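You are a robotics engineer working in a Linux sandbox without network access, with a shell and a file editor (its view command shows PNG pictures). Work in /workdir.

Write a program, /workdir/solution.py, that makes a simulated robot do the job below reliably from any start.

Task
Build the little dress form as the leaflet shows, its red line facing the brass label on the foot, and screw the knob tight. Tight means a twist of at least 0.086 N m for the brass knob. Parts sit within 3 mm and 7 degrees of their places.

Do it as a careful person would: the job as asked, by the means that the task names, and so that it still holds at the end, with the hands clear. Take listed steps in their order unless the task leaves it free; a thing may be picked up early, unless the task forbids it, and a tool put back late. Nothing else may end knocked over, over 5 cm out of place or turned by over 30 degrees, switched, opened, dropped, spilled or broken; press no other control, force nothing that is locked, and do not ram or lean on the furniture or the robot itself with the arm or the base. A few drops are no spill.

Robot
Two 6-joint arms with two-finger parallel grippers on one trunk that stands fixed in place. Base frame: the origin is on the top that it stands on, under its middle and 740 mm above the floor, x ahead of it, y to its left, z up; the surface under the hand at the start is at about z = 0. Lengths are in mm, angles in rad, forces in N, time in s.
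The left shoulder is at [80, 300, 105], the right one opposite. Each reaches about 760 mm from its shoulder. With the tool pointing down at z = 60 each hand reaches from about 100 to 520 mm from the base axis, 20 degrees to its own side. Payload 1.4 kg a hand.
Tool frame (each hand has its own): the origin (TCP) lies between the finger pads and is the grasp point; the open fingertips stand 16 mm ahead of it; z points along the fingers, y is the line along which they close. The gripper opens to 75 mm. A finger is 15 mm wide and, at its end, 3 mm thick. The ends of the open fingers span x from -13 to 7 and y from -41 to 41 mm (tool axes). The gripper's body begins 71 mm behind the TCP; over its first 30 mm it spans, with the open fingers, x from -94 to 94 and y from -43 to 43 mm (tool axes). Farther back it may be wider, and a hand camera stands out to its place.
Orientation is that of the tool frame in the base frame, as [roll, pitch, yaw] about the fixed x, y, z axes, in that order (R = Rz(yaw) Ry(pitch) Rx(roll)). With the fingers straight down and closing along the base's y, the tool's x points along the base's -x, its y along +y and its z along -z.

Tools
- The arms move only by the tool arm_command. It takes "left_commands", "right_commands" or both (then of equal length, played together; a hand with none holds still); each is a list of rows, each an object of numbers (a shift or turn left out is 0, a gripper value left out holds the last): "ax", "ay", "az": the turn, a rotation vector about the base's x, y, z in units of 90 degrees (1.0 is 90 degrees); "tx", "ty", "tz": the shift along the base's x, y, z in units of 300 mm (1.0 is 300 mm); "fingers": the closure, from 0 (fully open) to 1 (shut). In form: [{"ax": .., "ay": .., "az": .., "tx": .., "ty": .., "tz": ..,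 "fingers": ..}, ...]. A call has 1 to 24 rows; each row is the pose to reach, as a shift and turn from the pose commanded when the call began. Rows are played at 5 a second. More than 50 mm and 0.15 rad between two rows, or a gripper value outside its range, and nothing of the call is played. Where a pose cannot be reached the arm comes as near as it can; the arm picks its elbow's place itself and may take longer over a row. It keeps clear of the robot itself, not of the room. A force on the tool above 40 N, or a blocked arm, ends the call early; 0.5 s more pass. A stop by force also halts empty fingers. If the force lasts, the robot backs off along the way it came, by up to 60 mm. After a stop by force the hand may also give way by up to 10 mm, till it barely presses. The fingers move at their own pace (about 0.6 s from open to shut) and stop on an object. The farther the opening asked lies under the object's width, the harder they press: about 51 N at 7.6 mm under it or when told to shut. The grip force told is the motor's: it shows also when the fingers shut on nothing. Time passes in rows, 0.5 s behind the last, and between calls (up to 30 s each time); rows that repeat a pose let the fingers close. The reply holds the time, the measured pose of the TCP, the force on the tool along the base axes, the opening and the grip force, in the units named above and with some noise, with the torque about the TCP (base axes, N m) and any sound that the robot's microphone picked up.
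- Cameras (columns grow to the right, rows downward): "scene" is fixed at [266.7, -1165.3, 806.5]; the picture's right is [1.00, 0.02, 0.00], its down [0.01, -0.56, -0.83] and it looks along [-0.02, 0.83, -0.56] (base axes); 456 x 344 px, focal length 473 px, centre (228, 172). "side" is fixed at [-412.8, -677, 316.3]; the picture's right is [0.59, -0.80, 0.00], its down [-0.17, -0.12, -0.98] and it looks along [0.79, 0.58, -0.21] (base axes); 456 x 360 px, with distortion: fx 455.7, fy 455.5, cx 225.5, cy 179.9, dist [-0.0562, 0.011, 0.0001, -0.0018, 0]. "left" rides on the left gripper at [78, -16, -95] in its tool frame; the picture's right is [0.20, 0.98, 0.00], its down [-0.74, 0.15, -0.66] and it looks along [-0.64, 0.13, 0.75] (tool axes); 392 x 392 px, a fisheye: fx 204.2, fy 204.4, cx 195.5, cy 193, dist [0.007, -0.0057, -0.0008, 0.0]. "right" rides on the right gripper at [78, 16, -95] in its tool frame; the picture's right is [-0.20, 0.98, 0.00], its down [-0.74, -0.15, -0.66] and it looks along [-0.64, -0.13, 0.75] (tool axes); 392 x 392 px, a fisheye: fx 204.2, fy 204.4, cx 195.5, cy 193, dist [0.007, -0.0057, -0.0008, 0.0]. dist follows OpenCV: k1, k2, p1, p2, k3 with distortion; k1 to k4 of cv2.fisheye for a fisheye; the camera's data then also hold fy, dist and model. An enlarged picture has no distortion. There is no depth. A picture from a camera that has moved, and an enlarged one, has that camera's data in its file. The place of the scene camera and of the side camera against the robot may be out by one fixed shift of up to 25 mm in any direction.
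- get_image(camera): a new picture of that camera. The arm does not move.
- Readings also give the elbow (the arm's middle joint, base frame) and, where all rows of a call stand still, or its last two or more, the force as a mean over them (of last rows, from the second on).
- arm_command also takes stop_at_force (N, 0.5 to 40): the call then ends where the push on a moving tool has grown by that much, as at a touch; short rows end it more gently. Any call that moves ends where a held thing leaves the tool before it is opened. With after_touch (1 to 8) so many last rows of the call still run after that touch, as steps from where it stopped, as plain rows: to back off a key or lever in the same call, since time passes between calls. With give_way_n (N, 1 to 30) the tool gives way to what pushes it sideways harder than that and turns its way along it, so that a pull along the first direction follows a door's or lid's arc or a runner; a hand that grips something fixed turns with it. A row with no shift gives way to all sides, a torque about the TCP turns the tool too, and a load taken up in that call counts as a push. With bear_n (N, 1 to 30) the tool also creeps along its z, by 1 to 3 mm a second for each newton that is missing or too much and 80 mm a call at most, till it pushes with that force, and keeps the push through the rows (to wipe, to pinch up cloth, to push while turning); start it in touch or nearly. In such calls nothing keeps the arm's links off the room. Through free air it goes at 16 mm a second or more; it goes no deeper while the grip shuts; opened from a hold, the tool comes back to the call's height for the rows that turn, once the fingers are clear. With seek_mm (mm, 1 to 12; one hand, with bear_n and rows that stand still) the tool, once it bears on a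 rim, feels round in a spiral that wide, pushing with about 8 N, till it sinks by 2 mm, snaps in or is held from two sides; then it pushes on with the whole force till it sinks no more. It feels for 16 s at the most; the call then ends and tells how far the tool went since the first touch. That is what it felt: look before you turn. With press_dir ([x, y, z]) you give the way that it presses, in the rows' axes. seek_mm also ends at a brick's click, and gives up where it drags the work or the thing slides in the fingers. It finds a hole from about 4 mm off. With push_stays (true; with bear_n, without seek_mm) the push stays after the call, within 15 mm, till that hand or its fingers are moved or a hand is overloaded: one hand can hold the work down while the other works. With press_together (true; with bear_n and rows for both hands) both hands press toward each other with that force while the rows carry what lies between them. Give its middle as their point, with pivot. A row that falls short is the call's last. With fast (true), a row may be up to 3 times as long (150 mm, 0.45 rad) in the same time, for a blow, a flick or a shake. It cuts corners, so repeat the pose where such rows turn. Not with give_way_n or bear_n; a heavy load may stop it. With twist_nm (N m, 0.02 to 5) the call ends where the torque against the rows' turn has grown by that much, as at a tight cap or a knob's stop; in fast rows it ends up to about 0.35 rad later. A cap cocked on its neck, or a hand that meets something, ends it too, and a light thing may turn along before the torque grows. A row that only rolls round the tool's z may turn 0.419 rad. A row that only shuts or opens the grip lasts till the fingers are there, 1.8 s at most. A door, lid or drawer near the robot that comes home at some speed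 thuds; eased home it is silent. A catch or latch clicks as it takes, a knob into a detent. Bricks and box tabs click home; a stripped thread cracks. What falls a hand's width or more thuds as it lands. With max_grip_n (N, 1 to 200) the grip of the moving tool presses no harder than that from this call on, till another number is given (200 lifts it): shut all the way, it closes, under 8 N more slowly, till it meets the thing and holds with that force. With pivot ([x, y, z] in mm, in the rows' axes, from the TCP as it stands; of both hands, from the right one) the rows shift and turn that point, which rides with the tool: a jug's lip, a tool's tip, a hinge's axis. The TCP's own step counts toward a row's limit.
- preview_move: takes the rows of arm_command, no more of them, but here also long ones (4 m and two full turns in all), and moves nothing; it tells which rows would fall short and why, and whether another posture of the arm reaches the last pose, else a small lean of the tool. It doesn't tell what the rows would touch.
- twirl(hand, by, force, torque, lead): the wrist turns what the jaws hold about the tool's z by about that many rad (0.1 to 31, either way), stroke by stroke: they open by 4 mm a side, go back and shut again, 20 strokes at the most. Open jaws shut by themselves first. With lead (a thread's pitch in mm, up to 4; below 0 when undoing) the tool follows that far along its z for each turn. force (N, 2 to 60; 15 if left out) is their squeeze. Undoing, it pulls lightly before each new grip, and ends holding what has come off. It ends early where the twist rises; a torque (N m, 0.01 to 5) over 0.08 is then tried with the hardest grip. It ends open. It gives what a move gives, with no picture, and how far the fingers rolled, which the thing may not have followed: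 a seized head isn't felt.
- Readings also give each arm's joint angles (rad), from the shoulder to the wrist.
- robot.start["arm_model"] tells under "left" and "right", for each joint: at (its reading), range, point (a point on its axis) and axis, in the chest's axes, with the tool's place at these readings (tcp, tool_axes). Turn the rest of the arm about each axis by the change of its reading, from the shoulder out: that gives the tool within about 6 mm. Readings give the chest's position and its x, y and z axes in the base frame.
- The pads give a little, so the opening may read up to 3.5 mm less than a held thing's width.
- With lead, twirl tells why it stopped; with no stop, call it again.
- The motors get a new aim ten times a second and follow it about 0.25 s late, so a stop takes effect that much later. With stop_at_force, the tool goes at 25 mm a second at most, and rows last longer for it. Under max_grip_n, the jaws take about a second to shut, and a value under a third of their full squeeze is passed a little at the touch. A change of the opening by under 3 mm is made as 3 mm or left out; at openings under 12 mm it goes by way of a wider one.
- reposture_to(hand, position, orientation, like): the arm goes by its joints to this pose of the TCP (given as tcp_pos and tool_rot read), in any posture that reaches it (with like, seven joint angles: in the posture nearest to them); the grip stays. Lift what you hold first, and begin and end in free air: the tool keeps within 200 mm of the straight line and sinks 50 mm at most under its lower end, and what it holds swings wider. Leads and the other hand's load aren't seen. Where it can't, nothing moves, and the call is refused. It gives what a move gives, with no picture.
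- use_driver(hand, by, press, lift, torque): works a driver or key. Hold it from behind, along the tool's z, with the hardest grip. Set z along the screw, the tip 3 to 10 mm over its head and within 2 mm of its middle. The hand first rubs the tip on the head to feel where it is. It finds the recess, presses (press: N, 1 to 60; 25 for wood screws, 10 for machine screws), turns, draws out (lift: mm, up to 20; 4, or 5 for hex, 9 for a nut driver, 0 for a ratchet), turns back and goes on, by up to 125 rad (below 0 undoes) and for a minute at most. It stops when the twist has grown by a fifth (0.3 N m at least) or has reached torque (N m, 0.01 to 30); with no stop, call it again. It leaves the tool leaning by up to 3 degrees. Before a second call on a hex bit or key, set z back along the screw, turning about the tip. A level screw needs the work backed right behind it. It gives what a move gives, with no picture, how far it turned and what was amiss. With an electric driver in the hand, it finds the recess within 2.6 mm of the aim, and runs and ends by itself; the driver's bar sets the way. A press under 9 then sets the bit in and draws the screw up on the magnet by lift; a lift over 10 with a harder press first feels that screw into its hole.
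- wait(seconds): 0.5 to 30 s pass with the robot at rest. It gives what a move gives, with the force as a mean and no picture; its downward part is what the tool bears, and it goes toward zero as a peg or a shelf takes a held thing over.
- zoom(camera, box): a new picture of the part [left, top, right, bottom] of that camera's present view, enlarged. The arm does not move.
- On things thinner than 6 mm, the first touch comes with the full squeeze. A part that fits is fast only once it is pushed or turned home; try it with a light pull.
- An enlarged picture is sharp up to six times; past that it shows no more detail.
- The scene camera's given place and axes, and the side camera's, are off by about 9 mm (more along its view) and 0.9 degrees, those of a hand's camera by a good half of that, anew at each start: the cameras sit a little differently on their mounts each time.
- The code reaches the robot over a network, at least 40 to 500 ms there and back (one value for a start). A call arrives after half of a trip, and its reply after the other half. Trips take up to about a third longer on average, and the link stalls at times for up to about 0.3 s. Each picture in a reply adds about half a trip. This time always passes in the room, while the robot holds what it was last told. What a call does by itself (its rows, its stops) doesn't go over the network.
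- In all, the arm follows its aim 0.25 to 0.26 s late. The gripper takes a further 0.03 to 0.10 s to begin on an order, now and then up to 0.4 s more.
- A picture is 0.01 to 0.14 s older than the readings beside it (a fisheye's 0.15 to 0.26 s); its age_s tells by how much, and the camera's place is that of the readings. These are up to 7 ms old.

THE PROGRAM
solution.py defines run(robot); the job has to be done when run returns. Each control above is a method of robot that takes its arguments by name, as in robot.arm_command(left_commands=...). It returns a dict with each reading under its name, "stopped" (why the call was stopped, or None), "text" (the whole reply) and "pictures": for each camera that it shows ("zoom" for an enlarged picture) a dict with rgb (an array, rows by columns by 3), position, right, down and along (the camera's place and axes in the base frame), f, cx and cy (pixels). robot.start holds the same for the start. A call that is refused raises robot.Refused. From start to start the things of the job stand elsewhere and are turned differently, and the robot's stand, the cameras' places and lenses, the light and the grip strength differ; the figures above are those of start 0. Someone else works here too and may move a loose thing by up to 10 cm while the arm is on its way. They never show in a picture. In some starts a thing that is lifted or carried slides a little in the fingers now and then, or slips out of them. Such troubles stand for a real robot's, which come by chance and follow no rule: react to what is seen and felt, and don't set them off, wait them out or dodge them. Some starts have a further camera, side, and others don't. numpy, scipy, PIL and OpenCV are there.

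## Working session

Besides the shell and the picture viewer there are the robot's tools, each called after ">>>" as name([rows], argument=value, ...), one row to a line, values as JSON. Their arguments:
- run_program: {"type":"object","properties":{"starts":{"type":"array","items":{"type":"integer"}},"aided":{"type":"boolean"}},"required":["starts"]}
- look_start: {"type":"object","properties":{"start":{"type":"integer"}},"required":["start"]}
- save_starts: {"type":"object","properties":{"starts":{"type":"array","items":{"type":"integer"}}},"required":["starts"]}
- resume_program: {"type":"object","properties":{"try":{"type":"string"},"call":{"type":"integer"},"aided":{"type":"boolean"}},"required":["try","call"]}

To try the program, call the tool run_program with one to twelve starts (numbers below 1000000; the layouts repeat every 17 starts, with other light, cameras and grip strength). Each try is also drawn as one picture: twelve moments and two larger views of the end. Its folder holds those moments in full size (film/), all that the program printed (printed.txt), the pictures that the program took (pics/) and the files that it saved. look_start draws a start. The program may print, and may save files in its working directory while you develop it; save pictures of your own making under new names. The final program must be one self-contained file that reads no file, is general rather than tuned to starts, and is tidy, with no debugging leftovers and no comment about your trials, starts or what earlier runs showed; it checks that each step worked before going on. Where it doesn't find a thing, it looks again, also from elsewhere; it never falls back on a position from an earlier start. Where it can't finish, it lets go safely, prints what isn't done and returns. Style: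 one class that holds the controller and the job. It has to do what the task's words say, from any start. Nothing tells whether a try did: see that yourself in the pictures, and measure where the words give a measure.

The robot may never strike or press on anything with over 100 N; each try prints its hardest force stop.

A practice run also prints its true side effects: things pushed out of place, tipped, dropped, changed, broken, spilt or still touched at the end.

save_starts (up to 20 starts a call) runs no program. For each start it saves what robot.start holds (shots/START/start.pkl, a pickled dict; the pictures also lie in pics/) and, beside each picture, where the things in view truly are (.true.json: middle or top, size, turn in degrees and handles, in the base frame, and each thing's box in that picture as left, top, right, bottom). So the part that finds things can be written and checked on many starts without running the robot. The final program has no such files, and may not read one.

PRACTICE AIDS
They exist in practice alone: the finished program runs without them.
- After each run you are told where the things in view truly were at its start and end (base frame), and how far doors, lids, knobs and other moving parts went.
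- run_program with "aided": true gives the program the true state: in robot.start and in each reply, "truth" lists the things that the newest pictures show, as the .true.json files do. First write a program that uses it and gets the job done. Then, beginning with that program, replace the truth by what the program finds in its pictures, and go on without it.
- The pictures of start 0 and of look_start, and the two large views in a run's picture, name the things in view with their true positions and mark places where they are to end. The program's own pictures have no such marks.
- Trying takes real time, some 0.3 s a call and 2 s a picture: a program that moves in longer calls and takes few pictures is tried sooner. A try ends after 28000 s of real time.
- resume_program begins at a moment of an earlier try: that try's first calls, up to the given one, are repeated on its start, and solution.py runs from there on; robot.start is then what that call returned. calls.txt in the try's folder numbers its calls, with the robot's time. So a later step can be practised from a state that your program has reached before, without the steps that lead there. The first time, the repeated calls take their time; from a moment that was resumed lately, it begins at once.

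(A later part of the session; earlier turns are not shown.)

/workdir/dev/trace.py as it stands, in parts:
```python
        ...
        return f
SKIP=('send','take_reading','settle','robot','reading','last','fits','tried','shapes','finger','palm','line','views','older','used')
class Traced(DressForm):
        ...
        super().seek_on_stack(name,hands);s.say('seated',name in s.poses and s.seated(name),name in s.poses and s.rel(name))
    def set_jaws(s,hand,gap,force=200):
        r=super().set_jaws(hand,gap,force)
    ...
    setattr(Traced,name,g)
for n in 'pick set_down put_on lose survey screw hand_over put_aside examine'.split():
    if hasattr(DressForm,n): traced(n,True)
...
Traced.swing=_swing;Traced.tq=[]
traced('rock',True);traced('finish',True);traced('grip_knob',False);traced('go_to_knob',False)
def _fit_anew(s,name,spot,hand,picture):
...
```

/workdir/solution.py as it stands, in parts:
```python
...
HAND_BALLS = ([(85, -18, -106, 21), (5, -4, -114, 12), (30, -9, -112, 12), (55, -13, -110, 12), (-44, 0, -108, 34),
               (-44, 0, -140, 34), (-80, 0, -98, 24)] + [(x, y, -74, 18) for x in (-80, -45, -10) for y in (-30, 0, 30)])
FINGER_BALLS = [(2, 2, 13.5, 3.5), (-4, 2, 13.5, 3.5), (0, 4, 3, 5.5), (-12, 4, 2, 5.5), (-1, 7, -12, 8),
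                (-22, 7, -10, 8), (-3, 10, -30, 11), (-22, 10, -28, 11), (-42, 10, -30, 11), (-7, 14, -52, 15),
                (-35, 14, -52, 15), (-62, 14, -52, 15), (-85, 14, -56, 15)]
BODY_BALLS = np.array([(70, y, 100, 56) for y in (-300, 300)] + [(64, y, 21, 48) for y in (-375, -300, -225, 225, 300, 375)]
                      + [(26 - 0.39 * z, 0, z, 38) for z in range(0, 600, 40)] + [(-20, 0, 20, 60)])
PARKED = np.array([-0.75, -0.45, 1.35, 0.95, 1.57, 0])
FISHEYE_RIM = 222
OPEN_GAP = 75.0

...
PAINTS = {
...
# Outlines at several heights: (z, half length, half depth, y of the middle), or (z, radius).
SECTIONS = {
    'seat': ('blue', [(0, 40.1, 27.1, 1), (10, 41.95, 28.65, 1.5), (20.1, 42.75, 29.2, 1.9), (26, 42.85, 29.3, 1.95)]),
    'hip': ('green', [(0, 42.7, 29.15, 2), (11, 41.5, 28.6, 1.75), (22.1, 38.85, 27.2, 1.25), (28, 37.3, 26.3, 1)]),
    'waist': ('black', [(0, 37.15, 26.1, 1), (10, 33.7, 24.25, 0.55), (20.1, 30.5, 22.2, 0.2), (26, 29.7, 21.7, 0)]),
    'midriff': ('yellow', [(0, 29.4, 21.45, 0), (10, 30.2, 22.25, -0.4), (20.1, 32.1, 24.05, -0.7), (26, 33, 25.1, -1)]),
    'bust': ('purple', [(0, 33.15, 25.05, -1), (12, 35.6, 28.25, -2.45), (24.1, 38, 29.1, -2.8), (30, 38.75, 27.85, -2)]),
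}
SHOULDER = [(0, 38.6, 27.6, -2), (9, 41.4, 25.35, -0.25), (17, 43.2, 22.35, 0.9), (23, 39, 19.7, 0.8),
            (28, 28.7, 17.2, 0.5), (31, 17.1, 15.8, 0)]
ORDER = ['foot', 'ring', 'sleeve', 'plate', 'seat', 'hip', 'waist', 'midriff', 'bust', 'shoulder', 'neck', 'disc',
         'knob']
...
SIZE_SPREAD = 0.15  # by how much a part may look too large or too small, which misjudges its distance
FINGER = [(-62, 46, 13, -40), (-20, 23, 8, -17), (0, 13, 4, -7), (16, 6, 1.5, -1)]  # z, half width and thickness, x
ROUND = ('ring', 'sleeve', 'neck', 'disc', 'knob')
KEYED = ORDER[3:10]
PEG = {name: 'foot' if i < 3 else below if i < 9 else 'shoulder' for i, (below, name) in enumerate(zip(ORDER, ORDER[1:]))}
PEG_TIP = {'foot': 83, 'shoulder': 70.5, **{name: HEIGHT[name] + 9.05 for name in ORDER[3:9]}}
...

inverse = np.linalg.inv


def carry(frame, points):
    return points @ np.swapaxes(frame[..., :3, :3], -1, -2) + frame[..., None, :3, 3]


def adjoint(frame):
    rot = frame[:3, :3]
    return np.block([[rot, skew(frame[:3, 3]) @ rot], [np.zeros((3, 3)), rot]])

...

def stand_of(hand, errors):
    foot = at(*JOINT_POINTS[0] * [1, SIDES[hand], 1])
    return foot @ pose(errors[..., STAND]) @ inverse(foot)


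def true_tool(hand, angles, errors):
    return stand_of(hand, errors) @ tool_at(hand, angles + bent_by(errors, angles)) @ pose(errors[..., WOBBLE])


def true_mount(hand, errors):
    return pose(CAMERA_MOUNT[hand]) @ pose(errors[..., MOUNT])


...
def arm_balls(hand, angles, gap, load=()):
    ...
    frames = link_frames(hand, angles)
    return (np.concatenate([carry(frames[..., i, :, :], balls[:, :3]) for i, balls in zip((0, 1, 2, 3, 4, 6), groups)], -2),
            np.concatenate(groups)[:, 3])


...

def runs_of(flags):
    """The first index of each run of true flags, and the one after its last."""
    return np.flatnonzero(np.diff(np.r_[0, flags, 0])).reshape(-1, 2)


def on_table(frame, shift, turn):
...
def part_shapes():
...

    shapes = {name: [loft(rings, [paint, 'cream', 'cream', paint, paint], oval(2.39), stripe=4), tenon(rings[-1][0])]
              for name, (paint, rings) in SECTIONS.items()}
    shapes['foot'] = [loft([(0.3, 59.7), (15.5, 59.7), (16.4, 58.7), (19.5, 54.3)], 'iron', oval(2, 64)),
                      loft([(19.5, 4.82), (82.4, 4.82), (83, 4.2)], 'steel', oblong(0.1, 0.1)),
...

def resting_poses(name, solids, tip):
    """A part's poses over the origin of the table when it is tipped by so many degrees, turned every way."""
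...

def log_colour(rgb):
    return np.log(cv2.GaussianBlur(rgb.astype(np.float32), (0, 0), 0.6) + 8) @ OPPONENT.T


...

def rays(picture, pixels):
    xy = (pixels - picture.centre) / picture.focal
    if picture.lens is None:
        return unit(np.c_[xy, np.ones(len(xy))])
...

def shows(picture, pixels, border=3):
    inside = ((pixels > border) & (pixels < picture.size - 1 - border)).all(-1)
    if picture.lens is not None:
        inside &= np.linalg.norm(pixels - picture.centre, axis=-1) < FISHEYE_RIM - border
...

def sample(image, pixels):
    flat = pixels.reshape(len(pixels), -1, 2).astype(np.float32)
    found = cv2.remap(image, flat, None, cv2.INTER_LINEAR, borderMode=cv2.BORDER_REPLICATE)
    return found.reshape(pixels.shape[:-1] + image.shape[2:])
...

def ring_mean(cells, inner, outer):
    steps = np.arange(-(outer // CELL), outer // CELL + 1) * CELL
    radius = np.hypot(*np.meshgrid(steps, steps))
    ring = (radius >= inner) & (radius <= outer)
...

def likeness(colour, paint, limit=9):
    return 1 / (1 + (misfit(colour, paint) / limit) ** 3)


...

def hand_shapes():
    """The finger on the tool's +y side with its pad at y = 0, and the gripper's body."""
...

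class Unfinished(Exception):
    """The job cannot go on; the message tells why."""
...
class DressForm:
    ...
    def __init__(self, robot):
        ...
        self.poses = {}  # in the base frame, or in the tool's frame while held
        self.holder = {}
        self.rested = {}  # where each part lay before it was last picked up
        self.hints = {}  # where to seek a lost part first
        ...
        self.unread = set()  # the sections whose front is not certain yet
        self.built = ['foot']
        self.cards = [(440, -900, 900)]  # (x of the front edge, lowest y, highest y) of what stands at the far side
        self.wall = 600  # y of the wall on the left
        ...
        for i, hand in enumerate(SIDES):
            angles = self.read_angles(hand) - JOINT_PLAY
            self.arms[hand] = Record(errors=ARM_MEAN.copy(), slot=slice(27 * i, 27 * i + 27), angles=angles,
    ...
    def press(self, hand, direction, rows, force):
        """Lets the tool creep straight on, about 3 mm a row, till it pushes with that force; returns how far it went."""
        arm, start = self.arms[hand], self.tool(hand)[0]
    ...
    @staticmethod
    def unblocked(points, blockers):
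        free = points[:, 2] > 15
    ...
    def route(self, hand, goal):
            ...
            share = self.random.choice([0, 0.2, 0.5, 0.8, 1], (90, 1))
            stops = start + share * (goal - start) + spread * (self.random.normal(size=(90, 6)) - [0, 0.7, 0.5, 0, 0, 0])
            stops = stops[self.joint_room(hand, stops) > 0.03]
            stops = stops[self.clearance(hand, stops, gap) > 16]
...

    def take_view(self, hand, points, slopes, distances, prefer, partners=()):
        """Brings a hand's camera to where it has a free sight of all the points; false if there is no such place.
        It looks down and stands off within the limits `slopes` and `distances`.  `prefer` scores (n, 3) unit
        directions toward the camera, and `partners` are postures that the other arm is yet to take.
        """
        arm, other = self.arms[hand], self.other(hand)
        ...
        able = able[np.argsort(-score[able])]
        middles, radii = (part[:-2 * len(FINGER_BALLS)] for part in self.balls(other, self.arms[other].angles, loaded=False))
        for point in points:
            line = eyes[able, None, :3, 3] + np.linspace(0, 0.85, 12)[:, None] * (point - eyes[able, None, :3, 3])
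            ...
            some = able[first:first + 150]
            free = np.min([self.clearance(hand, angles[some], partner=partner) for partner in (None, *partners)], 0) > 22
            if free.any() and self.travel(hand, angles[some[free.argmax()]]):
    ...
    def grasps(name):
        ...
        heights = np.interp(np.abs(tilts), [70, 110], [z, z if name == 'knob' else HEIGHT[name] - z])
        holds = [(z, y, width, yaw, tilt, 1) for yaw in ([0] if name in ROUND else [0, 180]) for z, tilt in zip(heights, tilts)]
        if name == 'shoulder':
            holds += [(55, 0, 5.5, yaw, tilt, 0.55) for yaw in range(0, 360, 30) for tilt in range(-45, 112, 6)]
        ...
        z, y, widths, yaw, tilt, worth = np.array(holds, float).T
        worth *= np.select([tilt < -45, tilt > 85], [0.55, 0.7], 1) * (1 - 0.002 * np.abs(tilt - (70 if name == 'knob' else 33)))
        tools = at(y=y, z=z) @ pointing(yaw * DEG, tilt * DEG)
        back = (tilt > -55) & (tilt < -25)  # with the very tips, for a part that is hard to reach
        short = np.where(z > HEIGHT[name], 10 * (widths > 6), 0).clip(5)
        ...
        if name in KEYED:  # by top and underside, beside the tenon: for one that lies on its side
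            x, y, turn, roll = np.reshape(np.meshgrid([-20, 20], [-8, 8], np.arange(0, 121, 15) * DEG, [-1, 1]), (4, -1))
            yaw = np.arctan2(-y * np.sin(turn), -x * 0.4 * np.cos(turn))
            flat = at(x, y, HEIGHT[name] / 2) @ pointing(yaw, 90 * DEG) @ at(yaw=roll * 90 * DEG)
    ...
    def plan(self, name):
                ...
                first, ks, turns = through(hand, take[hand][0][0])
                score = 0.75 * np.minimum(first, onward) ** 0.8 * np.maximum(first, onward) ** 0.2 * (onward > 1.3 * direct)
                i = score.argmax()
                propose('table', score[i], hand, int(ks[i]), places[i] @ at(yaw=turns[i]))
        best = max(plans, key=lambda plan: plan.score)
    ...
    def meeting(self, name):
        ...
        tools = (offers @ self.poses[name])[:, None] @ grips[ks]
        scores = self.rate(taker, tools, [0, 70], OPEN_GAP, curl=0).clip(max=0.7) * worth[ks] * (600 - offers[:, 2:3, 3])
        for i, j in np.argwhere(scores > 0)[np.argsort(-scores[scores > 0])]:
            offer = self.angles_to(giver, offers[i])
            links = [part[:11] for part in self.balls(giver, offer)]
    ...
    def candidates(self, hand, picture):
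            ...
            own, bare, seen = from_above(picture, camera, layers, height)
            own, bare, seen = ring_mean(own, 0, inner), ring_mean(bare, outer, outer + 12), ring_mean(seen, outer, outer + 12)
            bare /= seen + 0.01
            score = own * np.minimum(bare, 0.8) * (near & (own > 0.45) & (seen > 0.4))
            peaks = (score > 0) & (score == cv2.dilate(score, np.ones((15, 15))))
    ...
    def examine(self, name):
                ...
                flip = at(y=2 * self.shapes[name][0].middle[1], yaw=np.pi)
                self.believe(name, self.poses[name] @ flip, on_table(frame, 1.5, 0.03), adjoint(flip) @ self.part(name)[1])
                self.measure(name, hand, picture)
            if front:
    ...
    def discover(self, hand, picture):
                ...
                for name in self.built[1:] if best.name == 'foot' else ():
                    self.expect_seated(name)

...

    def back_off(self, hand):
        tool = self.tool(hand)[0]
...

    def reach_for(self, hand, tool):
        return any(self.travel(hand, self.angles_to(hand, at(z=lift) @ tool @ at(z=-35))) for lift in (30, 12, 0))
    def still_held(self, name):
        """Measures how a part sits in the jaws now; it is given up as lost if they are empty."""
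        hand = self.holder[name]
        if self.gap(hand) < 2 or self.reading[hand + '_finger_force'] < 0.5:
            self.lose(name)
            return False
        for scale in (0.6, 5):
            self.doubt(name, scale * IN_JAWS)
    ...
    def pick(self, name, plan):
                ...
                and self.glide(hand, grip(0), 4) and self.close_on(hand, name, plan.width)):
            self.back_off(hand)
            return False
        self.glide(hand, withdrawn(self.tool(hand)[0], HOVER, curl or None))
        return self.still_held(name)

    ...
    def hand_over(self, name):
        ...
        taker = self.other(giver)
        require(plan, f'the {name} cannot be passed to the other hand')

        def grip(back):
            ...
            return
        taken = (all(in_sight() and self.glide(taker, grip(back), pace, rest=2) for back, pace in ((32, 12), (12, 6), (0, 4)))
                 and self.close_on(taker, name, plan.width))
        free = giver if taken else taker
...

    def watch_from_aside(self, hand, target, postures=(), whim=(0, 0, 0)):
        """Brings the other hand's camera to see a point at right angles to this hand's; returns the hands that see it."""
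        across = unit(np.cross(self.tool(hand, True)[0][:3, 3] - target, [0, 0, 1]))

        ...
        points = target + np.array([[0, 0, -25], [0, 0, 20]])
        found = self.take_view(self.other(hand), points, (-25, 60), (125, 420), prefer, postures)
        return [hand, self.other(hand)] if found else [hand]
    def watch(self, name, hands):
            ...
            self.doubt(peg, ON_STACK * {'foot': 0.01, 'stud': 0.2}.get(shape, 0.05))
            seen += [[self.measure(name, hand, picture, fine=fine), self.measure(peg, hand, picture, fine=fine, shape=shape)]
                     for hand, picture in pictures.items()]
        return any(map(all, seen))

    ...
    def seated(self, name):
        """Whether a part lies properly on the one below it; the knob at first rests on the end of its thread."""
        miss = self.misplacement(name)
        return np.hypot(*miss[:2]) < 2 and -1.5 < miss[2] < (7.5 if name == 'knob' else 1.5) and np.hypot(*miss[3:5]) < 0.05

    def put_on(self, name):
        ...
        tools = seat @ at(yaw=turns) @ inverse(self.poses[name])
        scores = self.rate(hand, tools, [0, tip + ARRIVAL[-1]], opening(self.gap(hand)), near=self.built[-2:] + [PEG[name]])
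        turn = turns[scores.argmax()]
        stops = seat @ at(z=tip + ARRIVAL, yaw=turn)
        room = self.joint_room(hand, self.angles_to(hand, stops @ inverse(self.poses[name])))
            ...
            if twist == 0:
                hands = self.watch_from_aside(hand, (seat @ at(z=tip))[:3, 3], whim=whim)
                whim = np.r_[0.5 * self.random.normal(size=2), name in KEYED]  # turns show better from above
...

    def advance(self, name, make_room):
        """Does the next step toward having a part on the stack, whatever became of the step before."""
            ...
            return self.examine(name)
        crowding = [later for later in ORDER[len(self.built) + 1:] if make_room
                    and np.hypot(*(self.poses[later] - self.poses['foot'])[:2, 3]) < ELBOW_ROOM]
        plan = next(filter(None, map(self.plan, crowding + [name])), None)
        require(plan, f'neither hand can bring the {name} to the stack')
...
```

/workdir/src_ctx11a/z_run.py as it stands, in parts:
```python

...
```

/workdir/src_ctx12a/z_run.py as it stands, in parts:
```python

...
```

```bash
cd /workdir && cp -r src src_ctx13a && cat > e22.py <<'E'
from ed import *
# ---- head
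sub(A,"""               (-44, 0, -140, 34), (-80, 0, -98, 24)] + [(x, y, -74, 18) for x in (-80, -45, -10) for y in (-30, 0, 30)])
""","""               (-44, 0, -140, 34), (-80, 0, -98, 24)]
              + [(x, y, -74, 18) for x in (-80, -45, -10) for y in (-30, 0, 30)])
""")
sub(A,"""BODY_BALLS = np.array([(70, y, 100, 56) for y in (-300, 300)] + [(64, y, 21, 48) for y in (-375, -300, -225, 225, 300, 375)]
""","""BODY_BALLS = np.array([(70, y, 100, 56) for y in (-300, 300)]
                      + [(64, y, 21, 48) for y in (-375, -300, -225, 225, 300, 375)]
""")
sub(A,"""PARKED = np.array([-0.75, -0.45, 1.35, 0.95, 1.57, 0])
FISHEYE_RIM = 222
""","""FINGER = [(-62, 46, 13, -40), (-20, 23, 8, -17), (0, 13, 4, -7), (16, 6, 1.5, -1)]  # z, half width and thickness, x
PARKED = np.array([-0.75, -0.45, 1.35, 0.95, 1.57, 0])  # joint angles that keep an arm out of the other's way
FISHEYE_RIM = 222  # the radius of a hand camera's picture, in pixels
""")
t=open(A).read()
i=t.index("SECTIONS = {");j=t.index("SHOULDER = ")
t=t[:i]+"""SECTIONS = {
    'seat': [(0, 40.1, 27.1, 1), (10, 41.95, 28.65, 1.5), (20.1, 42.75, 29.2, 1.9), (26, 42.85, 29.3, 1.95)],
    'hip': [(0, 42.7, 29.15, 2), (11, 41.5, 28.6, 1.75), (22.1, 38.85, 27.2, 1.25), (28, 37.3, 26.3, 1)],
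    'waist': [(0, 37.15, 26.1, 1), (10, 33.7, 24.25, 0.55), (20.1, 30.5, 22.2, 0.2), (26, 29.7, 21.7, 0)],
    'midriff': [(0, 29.4, 21.45, 0), (10, 30.2, 22.25, -0.4), (20.1, 32.1, 24.05, -0.7), (26, 33, 25.1, -1)],
    'bust': [(0, 33.15, 25.05, -1), (12, 35.6, 28.25, -2.45), (24.1, 38, 29.1, -2.8), (30, 38.75, 27.85, -2)],
}
"""+t[j:]
i=t.index("ORDER = [")
t=t[:i]+"""# The parts in the leaflet's order.
ORDER = ['foot', 'ring', 'sleeve', 'plate', 'seat', 'hip', 'waist', 'midriff', 'bust', 'shoulder', 'neck', 'disc',
         'knob']
HEIGHT = dict(zip(ORDER, [20, 18, 36, 13, 26, 28, 26, 26, 30, 31, 18, 10, 28]))
ROUND = ('ring', 'sleeve', 'neck', 'disc', 'knob')
KEYED = ORDER[3:10]
# Whose post, tenon or stud takes each part, and how high the tip of that is.
PEG = {**dict.fromkeys(ORDER[1:4], 'foot'), **dict(zip(KEYED[1:], KEYED)), **dict.fromkeys(ORDER[10:], 'shoulder')}
PEG_TIP = {'foot': 83, 'shoulder': 70.5, **{name: HEIGHT[name] + 9.05 for name in KEYED[:-1]}}
# How a part is gripped by its sides: the height and the y of the pads' middle, and the width there.
GRIP = {'ring': (12.5, 0, 54), 'sleeve': (25, 0, 32), 'plate': (11.5, 0, 54), 'seat': (15, 1.9, 58.6),
        'hip': (13, 1.9, 58), 'waist': (12.5, 0.9, 51.5), 'midriff': (16, -1, 50), 'bust': (16, -2.7, 58.2),
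        'shoulder': (12, -1.5, 54), 'neck': (12, 0, 29), 'disc': (11, 0, 31), 'knob': (10.5, 0, 21.6)}
# By how many degrees a part may have tipped over in a fall; the ring, sleeve and disc are alike at both ends.
TIPS = {'foot': [], 'ring': [90], 'sleeve': [90], 'shoulder': [110], 'neck': [95, 180], 'disc': [90], 'knob': [90],
        **{name: [90, 157, 180] for name in KEYED[:-1]}}
# What marks a part from above: its paint, at which height, the radius within it and the radius beyond it.
MARKS = {'foot': ('iron', 18, 48, 70), 'ring': ('felt', 14, 22, 35), 'sleeve': ('brown', 22, 13, 30),
         'plate': ('brown', 12, 26, 47), 'seat': ('blue', 26, 27, 55), 'hip': ('green', 28, 25, 55),
         'waist': ('black', 26, 21, 50), 'midriff': ('yellow', 26, 24, 46), 'bust': ('purple', 30, 27, 54),
         'shoulder': ('cream', 18, 23, 52), 'neck': ('cream', 11, 12, 23), 'disc': ('brown', 7, 13, 22),
         'knob': ('brass', 11, 8, 21)}

# Spreads of a part's shift along and turn about its own axes.
SHAPE_SPREAD = np.array([0.04, 0.04, 0.04, 0.002, 0.002, 0.002])  # what the models' own errors add to a fit
IN_JAWS = np.array([1.2, 1.2, 1.2, 0.03, 0.03, 0.03])  # how far a part may shift as the jaws close on it
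ON_POST = np.array([0.25, 0.25, 0.2, 0.003, 0.003, 0.06])  # the play of the plate
ON_TENON = np.array([0.25, 0.25, 0.1, 0.0003, 0.0003, 0.03])  # the play of a section
ON_STACK = np.array([2, 2, 0.3, 0.012, 0.012, 0.05])  # how far a push may shift a part within the stack's play
SIZE_SPREAD = 0.15  # by how much a part may look too large or too small, which misjudges its distance

# ---------------------------------------------------------------- the work

CELL = 3  # the side of a cell in the map of the table
CELLS = np.stack(np.meshgrid(np.arange(-30, 780, CELL), np.arange(-750, 750, CELL), indexing='ij'), -1)
# The left hand's poses for looking over the table: x, y, and the yaw and tilt in degrees.
SURVEY = [(380, 340, 15, 30), (260, 290, 45, 30), (260, 390, 75, 30), (300, 340, 75, 40), (300, 140, 30, 20),
          (140, 40, -45, 30), (340, 40, -90, 40), (260, 290, -60, 30)]
HOVER = 40  # how far above a part the hand stops to look at it
ARRIVAL = np.array([26, 21, 16, 12])  # how far above its peg's tip a carried part stops, if the arm reaches that high
ENTERED = 4.2  # how far a part sinks below its peg's tip only if it is on it; the arm yields by less
ELBOW_ROOM = 98  # how near one thing may lie to another without that getting in the hand's way
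FELT_GAP = 48.4  # the felt ring would be squashed by a firm grip
KNOB_GAP = 40  # how far the jaws open between two strokes round the knob
KNOB_GRIP = 13  # how high the jaws hold the mounted knob, well clear of the disc
TIGHT, FIRM = 0.11, 0.145  # N m beyond the joints' friction: a twist that will do, and the one aimed at
OFF_PLACE, OFF_LINE = 3, 7 * DEG  # how far a part may end shifted and turned

"""
open(A,'w').write(t)
# ---- math
sub(B,"""    return (np.concatenate([carry(frames[..., i, :, :], balls[:, :3]) for i, balls in zip((0, 1, 2, 3, 4, 6), groups)], -2),
            np.concatenate(groups)[:, 3])
""","""    middles = [carry(frames[..., i, :, :], balls[:, :3]) for i, balls in zip((0, 1, 2, 3, 4, 6), groups)]
    return np.concatenate(middles, -2), np.concatenate(groups)[:, 3]
""")
sub(B,"\n\n\n\ndef runs_of","\n\n\ndef runs_of")
sub(B,"inverse = np.linalg.inv\n\n\ndef carry(frame, points):\n",'def inverse(matrix):\n    return np.linalg.inv(matrix)\n\n\ndef carry(frame, points):\n    """Points given in a frame, in the axes that the frame is given in."""\n')
sub(B,"def adjoint(frame):\n",'def adjoint(frame):\n    """Turns a small step in a frame\'s own axes into the same step in the axes that it is given in."""\n')
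sub(B,"def stand_of(hand, errors):\n",'def stand_of(hand, errors):\n    """How an arm\'s base is displaced from where its readings have it."""\n')
sub(B,"def true_tool(hand, angles, errors):\n",'def true_tool(hand, angles, errors):\n    """Where a tool is at these readings, for an arm with these errors."""\n')
sub(B,"def true_mount(hand, errors):\n",'def true_mount(hand, errors):\n    """A hand camera\'s pose in its tool\'s frame."""\n')
open(B,'a').write('\n')
# ---- shapes
sub(C,"""    shapes = {name: [loft(rings, [paint, 'cream', 'cream', paint, paint], oval(2.39), stripe=4), tenon(rings[-1][0])]
              for name, (paint, rings) in SECTIONS.items()}
""","""    def section(rings, paint):
        return [loft(rings, [paint, 'cream', 'cream', paint, paint], oval(2.39), stripe=4), tenon(rings[-1][0])]

    shapes = {name: section(rings, MARKS[name][0]) for name, rings in SECTIONS.items()}
""")
t=open(D).read();i=t.index('def hand_shapes');j=t.index('class Unfinished')
hs=t[i:j];open(D,'w').write('\n\n# ---------------------------------------------------------------- the controller and the job\n\n'+t[j:])
sub(C,"def resting_poses(",hs+"def resting_poses(")
sub(C,"def log_colour(rgb):\n",'def log_colour(rgb):\n    """The colours of a picture in the terms of PAINTS."""\n')
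sub(C,"def rays(picture, pixels):\n",'def rays(picture, pixels):\n    """The directions of pixels in the camera\'s frame."""\n')
sub(C,"def shows(picture, pixels, border=3):\n",'def shows(picture, pixels, border=3):\n    """Which pixels lie within the picture."""\n')
sub(C,"def sample(image, pixels):\n",'def sample(image, pixels):\n    """An image\'s values at pixels that need not be whole."""\n')
sub(C,"def ring_mean(cells, inner, outer):\n",'def ring_mean(cells, inner, outer):\n    """For each cell, the mean over a ring around it."""\n')
sub(C,"def likeness(colour, paint, limit=9):\n",'def likeness(colour, paint, limit=9):\n    """From 0 to 1: how well colours pass for a paint."""\n')
def doc(path,head,text):
    t=open(path).read();m=re.findall(r'    def %s\(.*\):\n'%head,t);assert len(m)==1,(head,m)
    assert not t[t.index(m[0])+len(m[0]):].lstrip().startswith('"""'),head
    open(path,'w').write(t.replace(m[0],m[0]+'        """%s"""\n'%text))
# ---- core
sub(D,'"""Lets the tool creep straight on, about 3 mm a row, till it pushes with that force; returns how far it went."""','"""Lets the tool creep on, about 3 mm a row, till it pushes with that force; returns how far it went."""')
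doc(D,'read_angles',"An arm's six joint angles, refined by the finer reading of its tool's pose.")
doc(D,'take_reading',"Takes in a reply; the farther an arm has moved, the less is known of its passing errors.")
doc(D,'set_jaws',"Opens or closes the jaws to a gap, with a limit to their force.")
doc(D,'unblocked',"Which points in a camera's frame none of the solids hides.")
doc(D,'absorb',"Takes a fit into the filter, allowing for the errors of the shape models.")
doc(D,'corners',"The corners of a box around a part, in the base frame.")
sub(D,"        self.holder = {}\n","        self.holder = {}  # the hand that holds a part\n")
sub(D,"        self.built = ['foot']\n","        self.built = ['foot']  # the stack, from the bottom up\n")
# ---- plan
sub(E,"""            stops = start + share * (goal - start) + spread * (self.random.normal(size=(90, 6)) - [0, 0.7, 0.5, 0, 0, 0])
""","""            detours = spread * (self.random.normal(size=(90, 6)) - [0, 0.7, 0.5, 0, 0, 0])
            stops = start + share * (goal - start) + detours
""")
sub(E,"""        middles, radii = (part[:-2 * len(FINGER_BALLS)] for part in self.balls(other, self.arms[other].angles, loaded=False))
""","""        beside = self.balls(other, self.arms[other].angles, loaded=False)
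        middles, radii = (part[:-2 * len(FINGER_BALLS)] for part in beside)
""")
sub(E,"free = np.min([self.clearance(hand, angles[some], partner=partner) for partner in (None, *partners)], 0) > 22",
      "free = self.clearance(hand, angles[some]) > 22")
sub(E,"def take_view(self, hand, points, slopes, distances, prefer, partners=()):","def take_view(self, hand, points, slopes, distances, prefer):")
sub(E,"        directions toward the camera, and `partners` are postures that the other arm is yet to take.\n","        directions toward the camera.\n")
sub(E,"""        holds = [(z, y, width, yaw, tilt, 1) for yaw in ([0] if name in ROUND else [0, 180]) for z, tilt in zip(heights, tilts)]
""","""        yaws = [0] if name in ROUND else [0, 180]
        holds = [(z, y, width, yaw, tilt, 1) for yaw in yaws for z, tilt in zip(heights, tilts)]
""")
sub(E,"""        worth *= np.select([tilt < -45, tilt > 85], [0.55, 0.7], 1) * (1 - 0.002 * np.abs(tilt - (70 if name == 'knob' else 33)))
""","""        worth *= np.select([tilt < -45, tilt > 85], [0.55, 0.7], 1)
        worth *= 1 - 0.002 * np.abs(tilt - (70 if name == 'knob' else 33))
""")
sub(E,"""            x, y, turn, roll = np.reshape(np.meshgrid([-20, 20], [-8, 8], np.arange(0, 121, 15) * DEG, [-1, 1]), (4, -1))
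""","""            choices = np.meshgrid([-20, 20], [-8, 8], np.arange(0, 121, 15) * DEG, [-1, 1])
            x, y, turn, roll = np.reshape(choices, (4, -1))
""")
sub(E,"""                score = 0.75 * np.minimum(first, onward) ** 0.8 * np.maximum(first, onward) ** 0.2 * (onward > 1.3 * direct)
""","""                score = 0.75 * np.minimum(first, onward) ** 0.8 * np.maximum(first, onward) ** 0.2
                score *= onward > 1.3 * direct
""")
sub(E,"""        scores = self.rate(taker, tools, [0, 70], OPEN_GAP, curl=0).clip(max=0.7) * worth[ks] * (600 - offers[:, 2:3, 3])
""","""        scores = self.rate(taker, tools, [0, 70], OPEN_GAP, curl=0).clip(max=0.7) * worth[ks]
        scores *= 600 - offers[:, 2:3, 3]  # the lower, the shorter a fall
""")
doc(E,'move',"Moves through free air to these readings; false if there is no way or the arm did not arrive.")
doc(E,'park',"Takes an arm out of the way.")
# ---- find
sub(F,"""            own, bare, seen = ring_mean(own, 0, inner), ring_mean(bare, outer, outer + 12), ring_mean(seen, outer, outer + 12)
            bare /= seen + 0.01
""","""            own, seen = ring_mean(own, 0, inner), ring_mean(seen, outer, outer + 12)
            bare = ring_mean(bare, outer, outer + 12) / (seen + 0.01)
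""")
sub(F,"""                self.believe(name, self.poses[name] @ flip, on_table(frame, 1.5, 0.03), adjoint(flip) @ self.part(name)[1])
""","""                part, of_part = self.part(name)
                self.believe(name, part @ flip, on_table(frame, 1.5, 0.03), adjoint(flip) @ of_part)
""")
# ---- handle
sub(G,"""        hand = self.holder[name]
        if not (self.bring(name, at(z=HOVER) @ place) and self.glide(hand, at(z=8) @ place @ inverse(self.poses[name]), 10)):
            return False
""","""        hand = self.holder[name]
        if not (self.bring(name, at(z=HOVER) @ place)
                and self.glide(hand, at(z=8) @ place @ inverse(self.poses[name]), 10)):
            return
""")
sub(G,"""        self.back_off(hand)
        self.regain(hand)
        return True
""","""        self.back_off(hand)
        self.regain(hand)
""")
sub(G,"""        taken = (all(in_sight() and self.glide(taker, grip(back), pace, rest=2) for back, pace in ((32, 12), (12, 6), (0, 4)))
""","""        stages = (32, 12), (12, 6), (0, 4)
        taken = (all(in_sight() and self.glide(taker, grip(back), pace, rest=2) for back, pace in stages)
""")
sub(G,"""        require(plan, f'the {name} cannot be passed to the other hand')
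""","""        if not plan:
            return
""")
sub(G,'''    def watch_from_aside(self, hand, target, postures=(), whim=(0, 0, 0)):
        """Brings the other hand's camera to see a point at right angles to this hand's; returns the hands that see it."""
''','''    def watch_from_aside(self, hand, target, whim):
        """Brings the other camera to see a point at right angles to this hand's; returns the hands that see it."""
''')
sub(G,"prefer, postures)","prefer)")
sub(G,"whim=whim)","whim)")
sub(G,"""            seen += [[self.measure(name, hand, picture, fine=fine), self.measure(peg, hand, picture, fine=fine, shape=shape)]
                     for hand, picture in pictures.items()]
""","""            seen += [[self.measure(name, hand, picture, fine=fine),
                      self.measure(peg, hand, picture, fine=fine, shape=shape)] for hand, picture in pictures.items()]
""")
sub(G,"""        miss = self.misplacement(name)
        return np.hypot(*miss[:2]) < 2 and -1.5 < miss[2] < (7.5 if name == 'knob' else 1.5) and np.hypot(*miss[3:5]) < 0.05
""","""        miss, highest = self.misplacement(name), 7.5 if name == 'knob' else 1.5
        return np.hypot(*miss[:2]) < 2 and -1.5 < miss[2] < highest and np.hypot(*miss[3:5]) < 0.05
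""")
sub(G,"""        scores = self.rate(hand, tools, [0, tip + ARRIVAL[-1]], opening(self.gap(hand)), near=self.built[-2:] + [PEG[name]])
""","""        scores = self.rate(hand, tools, [0, tip + ARRIVAL[-1]], opening(self.gap(hand)),
                           near=self.built[-2:] + [PEG[name]])
""")
doc(G,'let_go',"Opens the jaws from a part, which stays where it is.")
doc(G,'lift',"Raises a tool by that height, or as far as it goes.")
doc(G,'back_off',"Draws a tool back along its fingers, and up if the arm reaches that high.")
doc(G,'reach_for',"Travels to where back_off() would take a tool from that pose.")
doc(G,'pick',"Takes a part from the table as planned; true if it is held afterwards.")
doc(G,'set_down',"Carries a held part to a place on the table, and lets go once it touches.")
doc(G,'expect_seated',"Supposes that a part lies in its place on the stack, give or take the spread.")
# ---- job
doc(H,'at_knob',"Tool poses in the base frame, from poses against the upright knob.")
doc(H,'go_to_knob',"Brings the open jaws around the knob.")
doc(H,'build',"Stacks the parts in the leaflet's order and screws the knob tight.")
sub(H,"""        crowding = [later for later in ORDER[len(self.built) + 1:] if make_room
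                    and np.hypot(*(self.poses[later] - self.poses['foot'])[:2, 3]) < ELBOW_ROOM]
        plan = next(filter(None, map(self.plan, crowding + [name])), None)
        require(plan, f'neither hand can bring the {name} to the stack')
        if not self.pick(plan.name, plan):
""","""        choices = self.crowding('foot') * make_room + [name] + self.crowding(name)
        plan = next(filter(None, map(self.plan, choices)), None)
        if not plan:
            return self.lose(name)  # it may not lie as it is thought to
        if not self.pick(plan.name, plan):
""")
sub(H,"    def advance(self","""    def crowding(self, name):
        \"\"\"The parts of later steps that lie close to a part.\"\"\"
        return [later for later in ORDER[len(self.built) + 1:]
                if np.hypot(*(self.poses[later] - self.poses[name])[:2, 3]) < ELBOW_ROOM]

    def advance(self""")
sub(H,"require(steps[name] < 30, f'the {name} does not go on')","require(steps[name] < 30, f'the {name} cannot be put on the stack')")
open(H,'a').write('''
    def work(self):
        """Does the job; whatever stops it is told, and the hands let go and withdraw all the same."""
        for step in (self.build, self.withdraw):
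            try:
                step()
            except Exception as trouble:
                left = [name for name in ORDER if name not in self.built]
                print(f'Not done: {trouble}.', f'Not on the stack: {", ".join(left)}.' if left else '')
''')
open('src/z_run.py','w').write('\n\ndef run(robot):\n    DressForm(robot).work()\n')
E
PYTHONPATH=. python e22.py && ./mk && awk 'length>120{print FILENAME":"FNR": "$0}' src/*.py; python -c "import solution" && grep -n -B3 -A2 '^# -----' solution.py | head -90; grep -n 'SECTIONS\[\|SECTIONS.items\|TWIST\|partners\|postures' dev/tools.py dev/trace.py dry sim.py t39.py; cat dry
```

```text
16-DEG = np.pi / 180
17-DOWN = np.array([0, 0, -1])
18-
19:# ---------------------------------------------------------------- the robot
20-
21-SIDES = {'left': 1, 'right': -1}
--
55-ARM_SPREAD = np.r_[0.008, 0.008, 0.01, 0.055, 0.04, 0.04, 25, 12, 12, 0.003, 0.005, 0.001, [1.5e-5] * 3,
56-                   3, 3.5, 6, [0.006] * 3, [0.55] * 3, [0.002] * 3]
57-
58:# ---------------------------------------------------------------- the parts
59-
60-# Colours as (brightness, red - blue, green - others) in log units against the table's colour:
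--
123-ON_STACK = np.array([2, 2, 0.3, 0.012, 0.012, 0.05])  # how far a push may shift a part within the stack's play
124-SIZE_SPREAD = 0.15  # by how much a part may look too large or too small, which misjudges its distance
125-
126:# ---------------------------------------------------------------- the work
127-
128-CELL = 3  # the side of a cell in the map of the table
--
141-OFF_PLACE, OFF_LINE = 3, 7 * DEG  # how far a part may end shifted and turned
142-
143-
144:# ---------------------------------------------------------------- poses and kinematics
145-
146-def unit(v):
--
303-    return np.r_[0.05 + shift * np.sqrt(1 - up.clip(max=1) ** 2), 0.001 + turn * up]
304-
305-
306:# ---------------------------------------------------------------- shape models
307-
308-def oval(power=2.0, count=40):
--
459-                inner=solid.paints[faces[:, 0]], outer=np.where(rim[edge], -1, solid.paints[faces[:, 1]]))
460-
461-
462:# ---------------------------------------------------------------- pictures
463-
464-def log_colour(rgb):
--
558-
559-
560-
561:# ---------------------------------------------------------------- the controller and the job
562-
563-class Unfinished(Exception):
#!/bin/bash
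export OMP_NUM_THREADS=1; python t15.py 0 1 2 3 4 5 6 7 > a.txt 2>&1 & python t15.py 8 9 10 11 12 13 14 15 16 > b.txt 2>&1; wait; cat a.txt b.txt | sed -E 's/ [a-z]{4}:(0\.[6-9].|1\.00)//g; s/ [a-z]{4}>:0\.[5-9].//g; s/ insp//g'
```

```bash
cd /workdir && python - <<'E'
t=open('src/d_core.py').read();open('src/d_core.py','w').write('\n\n'+t.lstrip('\n'))
t=open('src/c_shape.py').read();open('src/c_shape.py','w').write(t.rstrip('\n')+'\n')
E
./mk; python - <<'E'
import re
t=open('/workdir/solution.py').read()
print([t[:m.start()].count('\n') for m in re.finditer('\n\n\n\n',t)], [t[:m.start()].count('\n') for m in re.finditer(' \n',t)], t.count('\n'))
print([t[:m.start()].count('\n') for m in re.finditer('[^\n]\n\n(def|class) ',t)])
E
./dry 2>&1 | tail -20; ./mk dev/tools.py dev/trace.py dev/full.py
```

```text
[] [] 2055
[143, 305, 461, 559]
0 310 211 16s l19 l19
1 311 211 18s midr>:0.41 r19 r19
2 298 205 19s knol:0.58 r19 r19
3 273 193 15s noroute-travel busl:0.58 shor>:0.43 shol:0.51 r19 r19
4 280 199 13s l19 l19
5 286 199 16s necr:0.36 disr:0.27 r20 r20
6 296 202 14s NOWATCH necl:0.56 disl>:0.48 disl:0.58 knol>:0.36 r20 r20
7 286 199 19s knor>:0.35 r20 r20
8 282 199 18s necl:0.37 disl:0.38 l20 l20
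9 246 181 10s wail:0.51 l20 l20
10 294 202 17s noroute-travel noroute-travel shor>:0.45 shor:0.53 NOWATCH r19 r19
11 285 199 17s l19 l19
12 310 211 17s l20 l20
13 282 199 14s hipl:0.56 shol>:0.44 shol:0.52 knol>:0.45 r19 r19
14 285 199 16s shol:0.48 l19 l19
15 285 199 14s r20 r20
16 310 211 22s l19 l19
```

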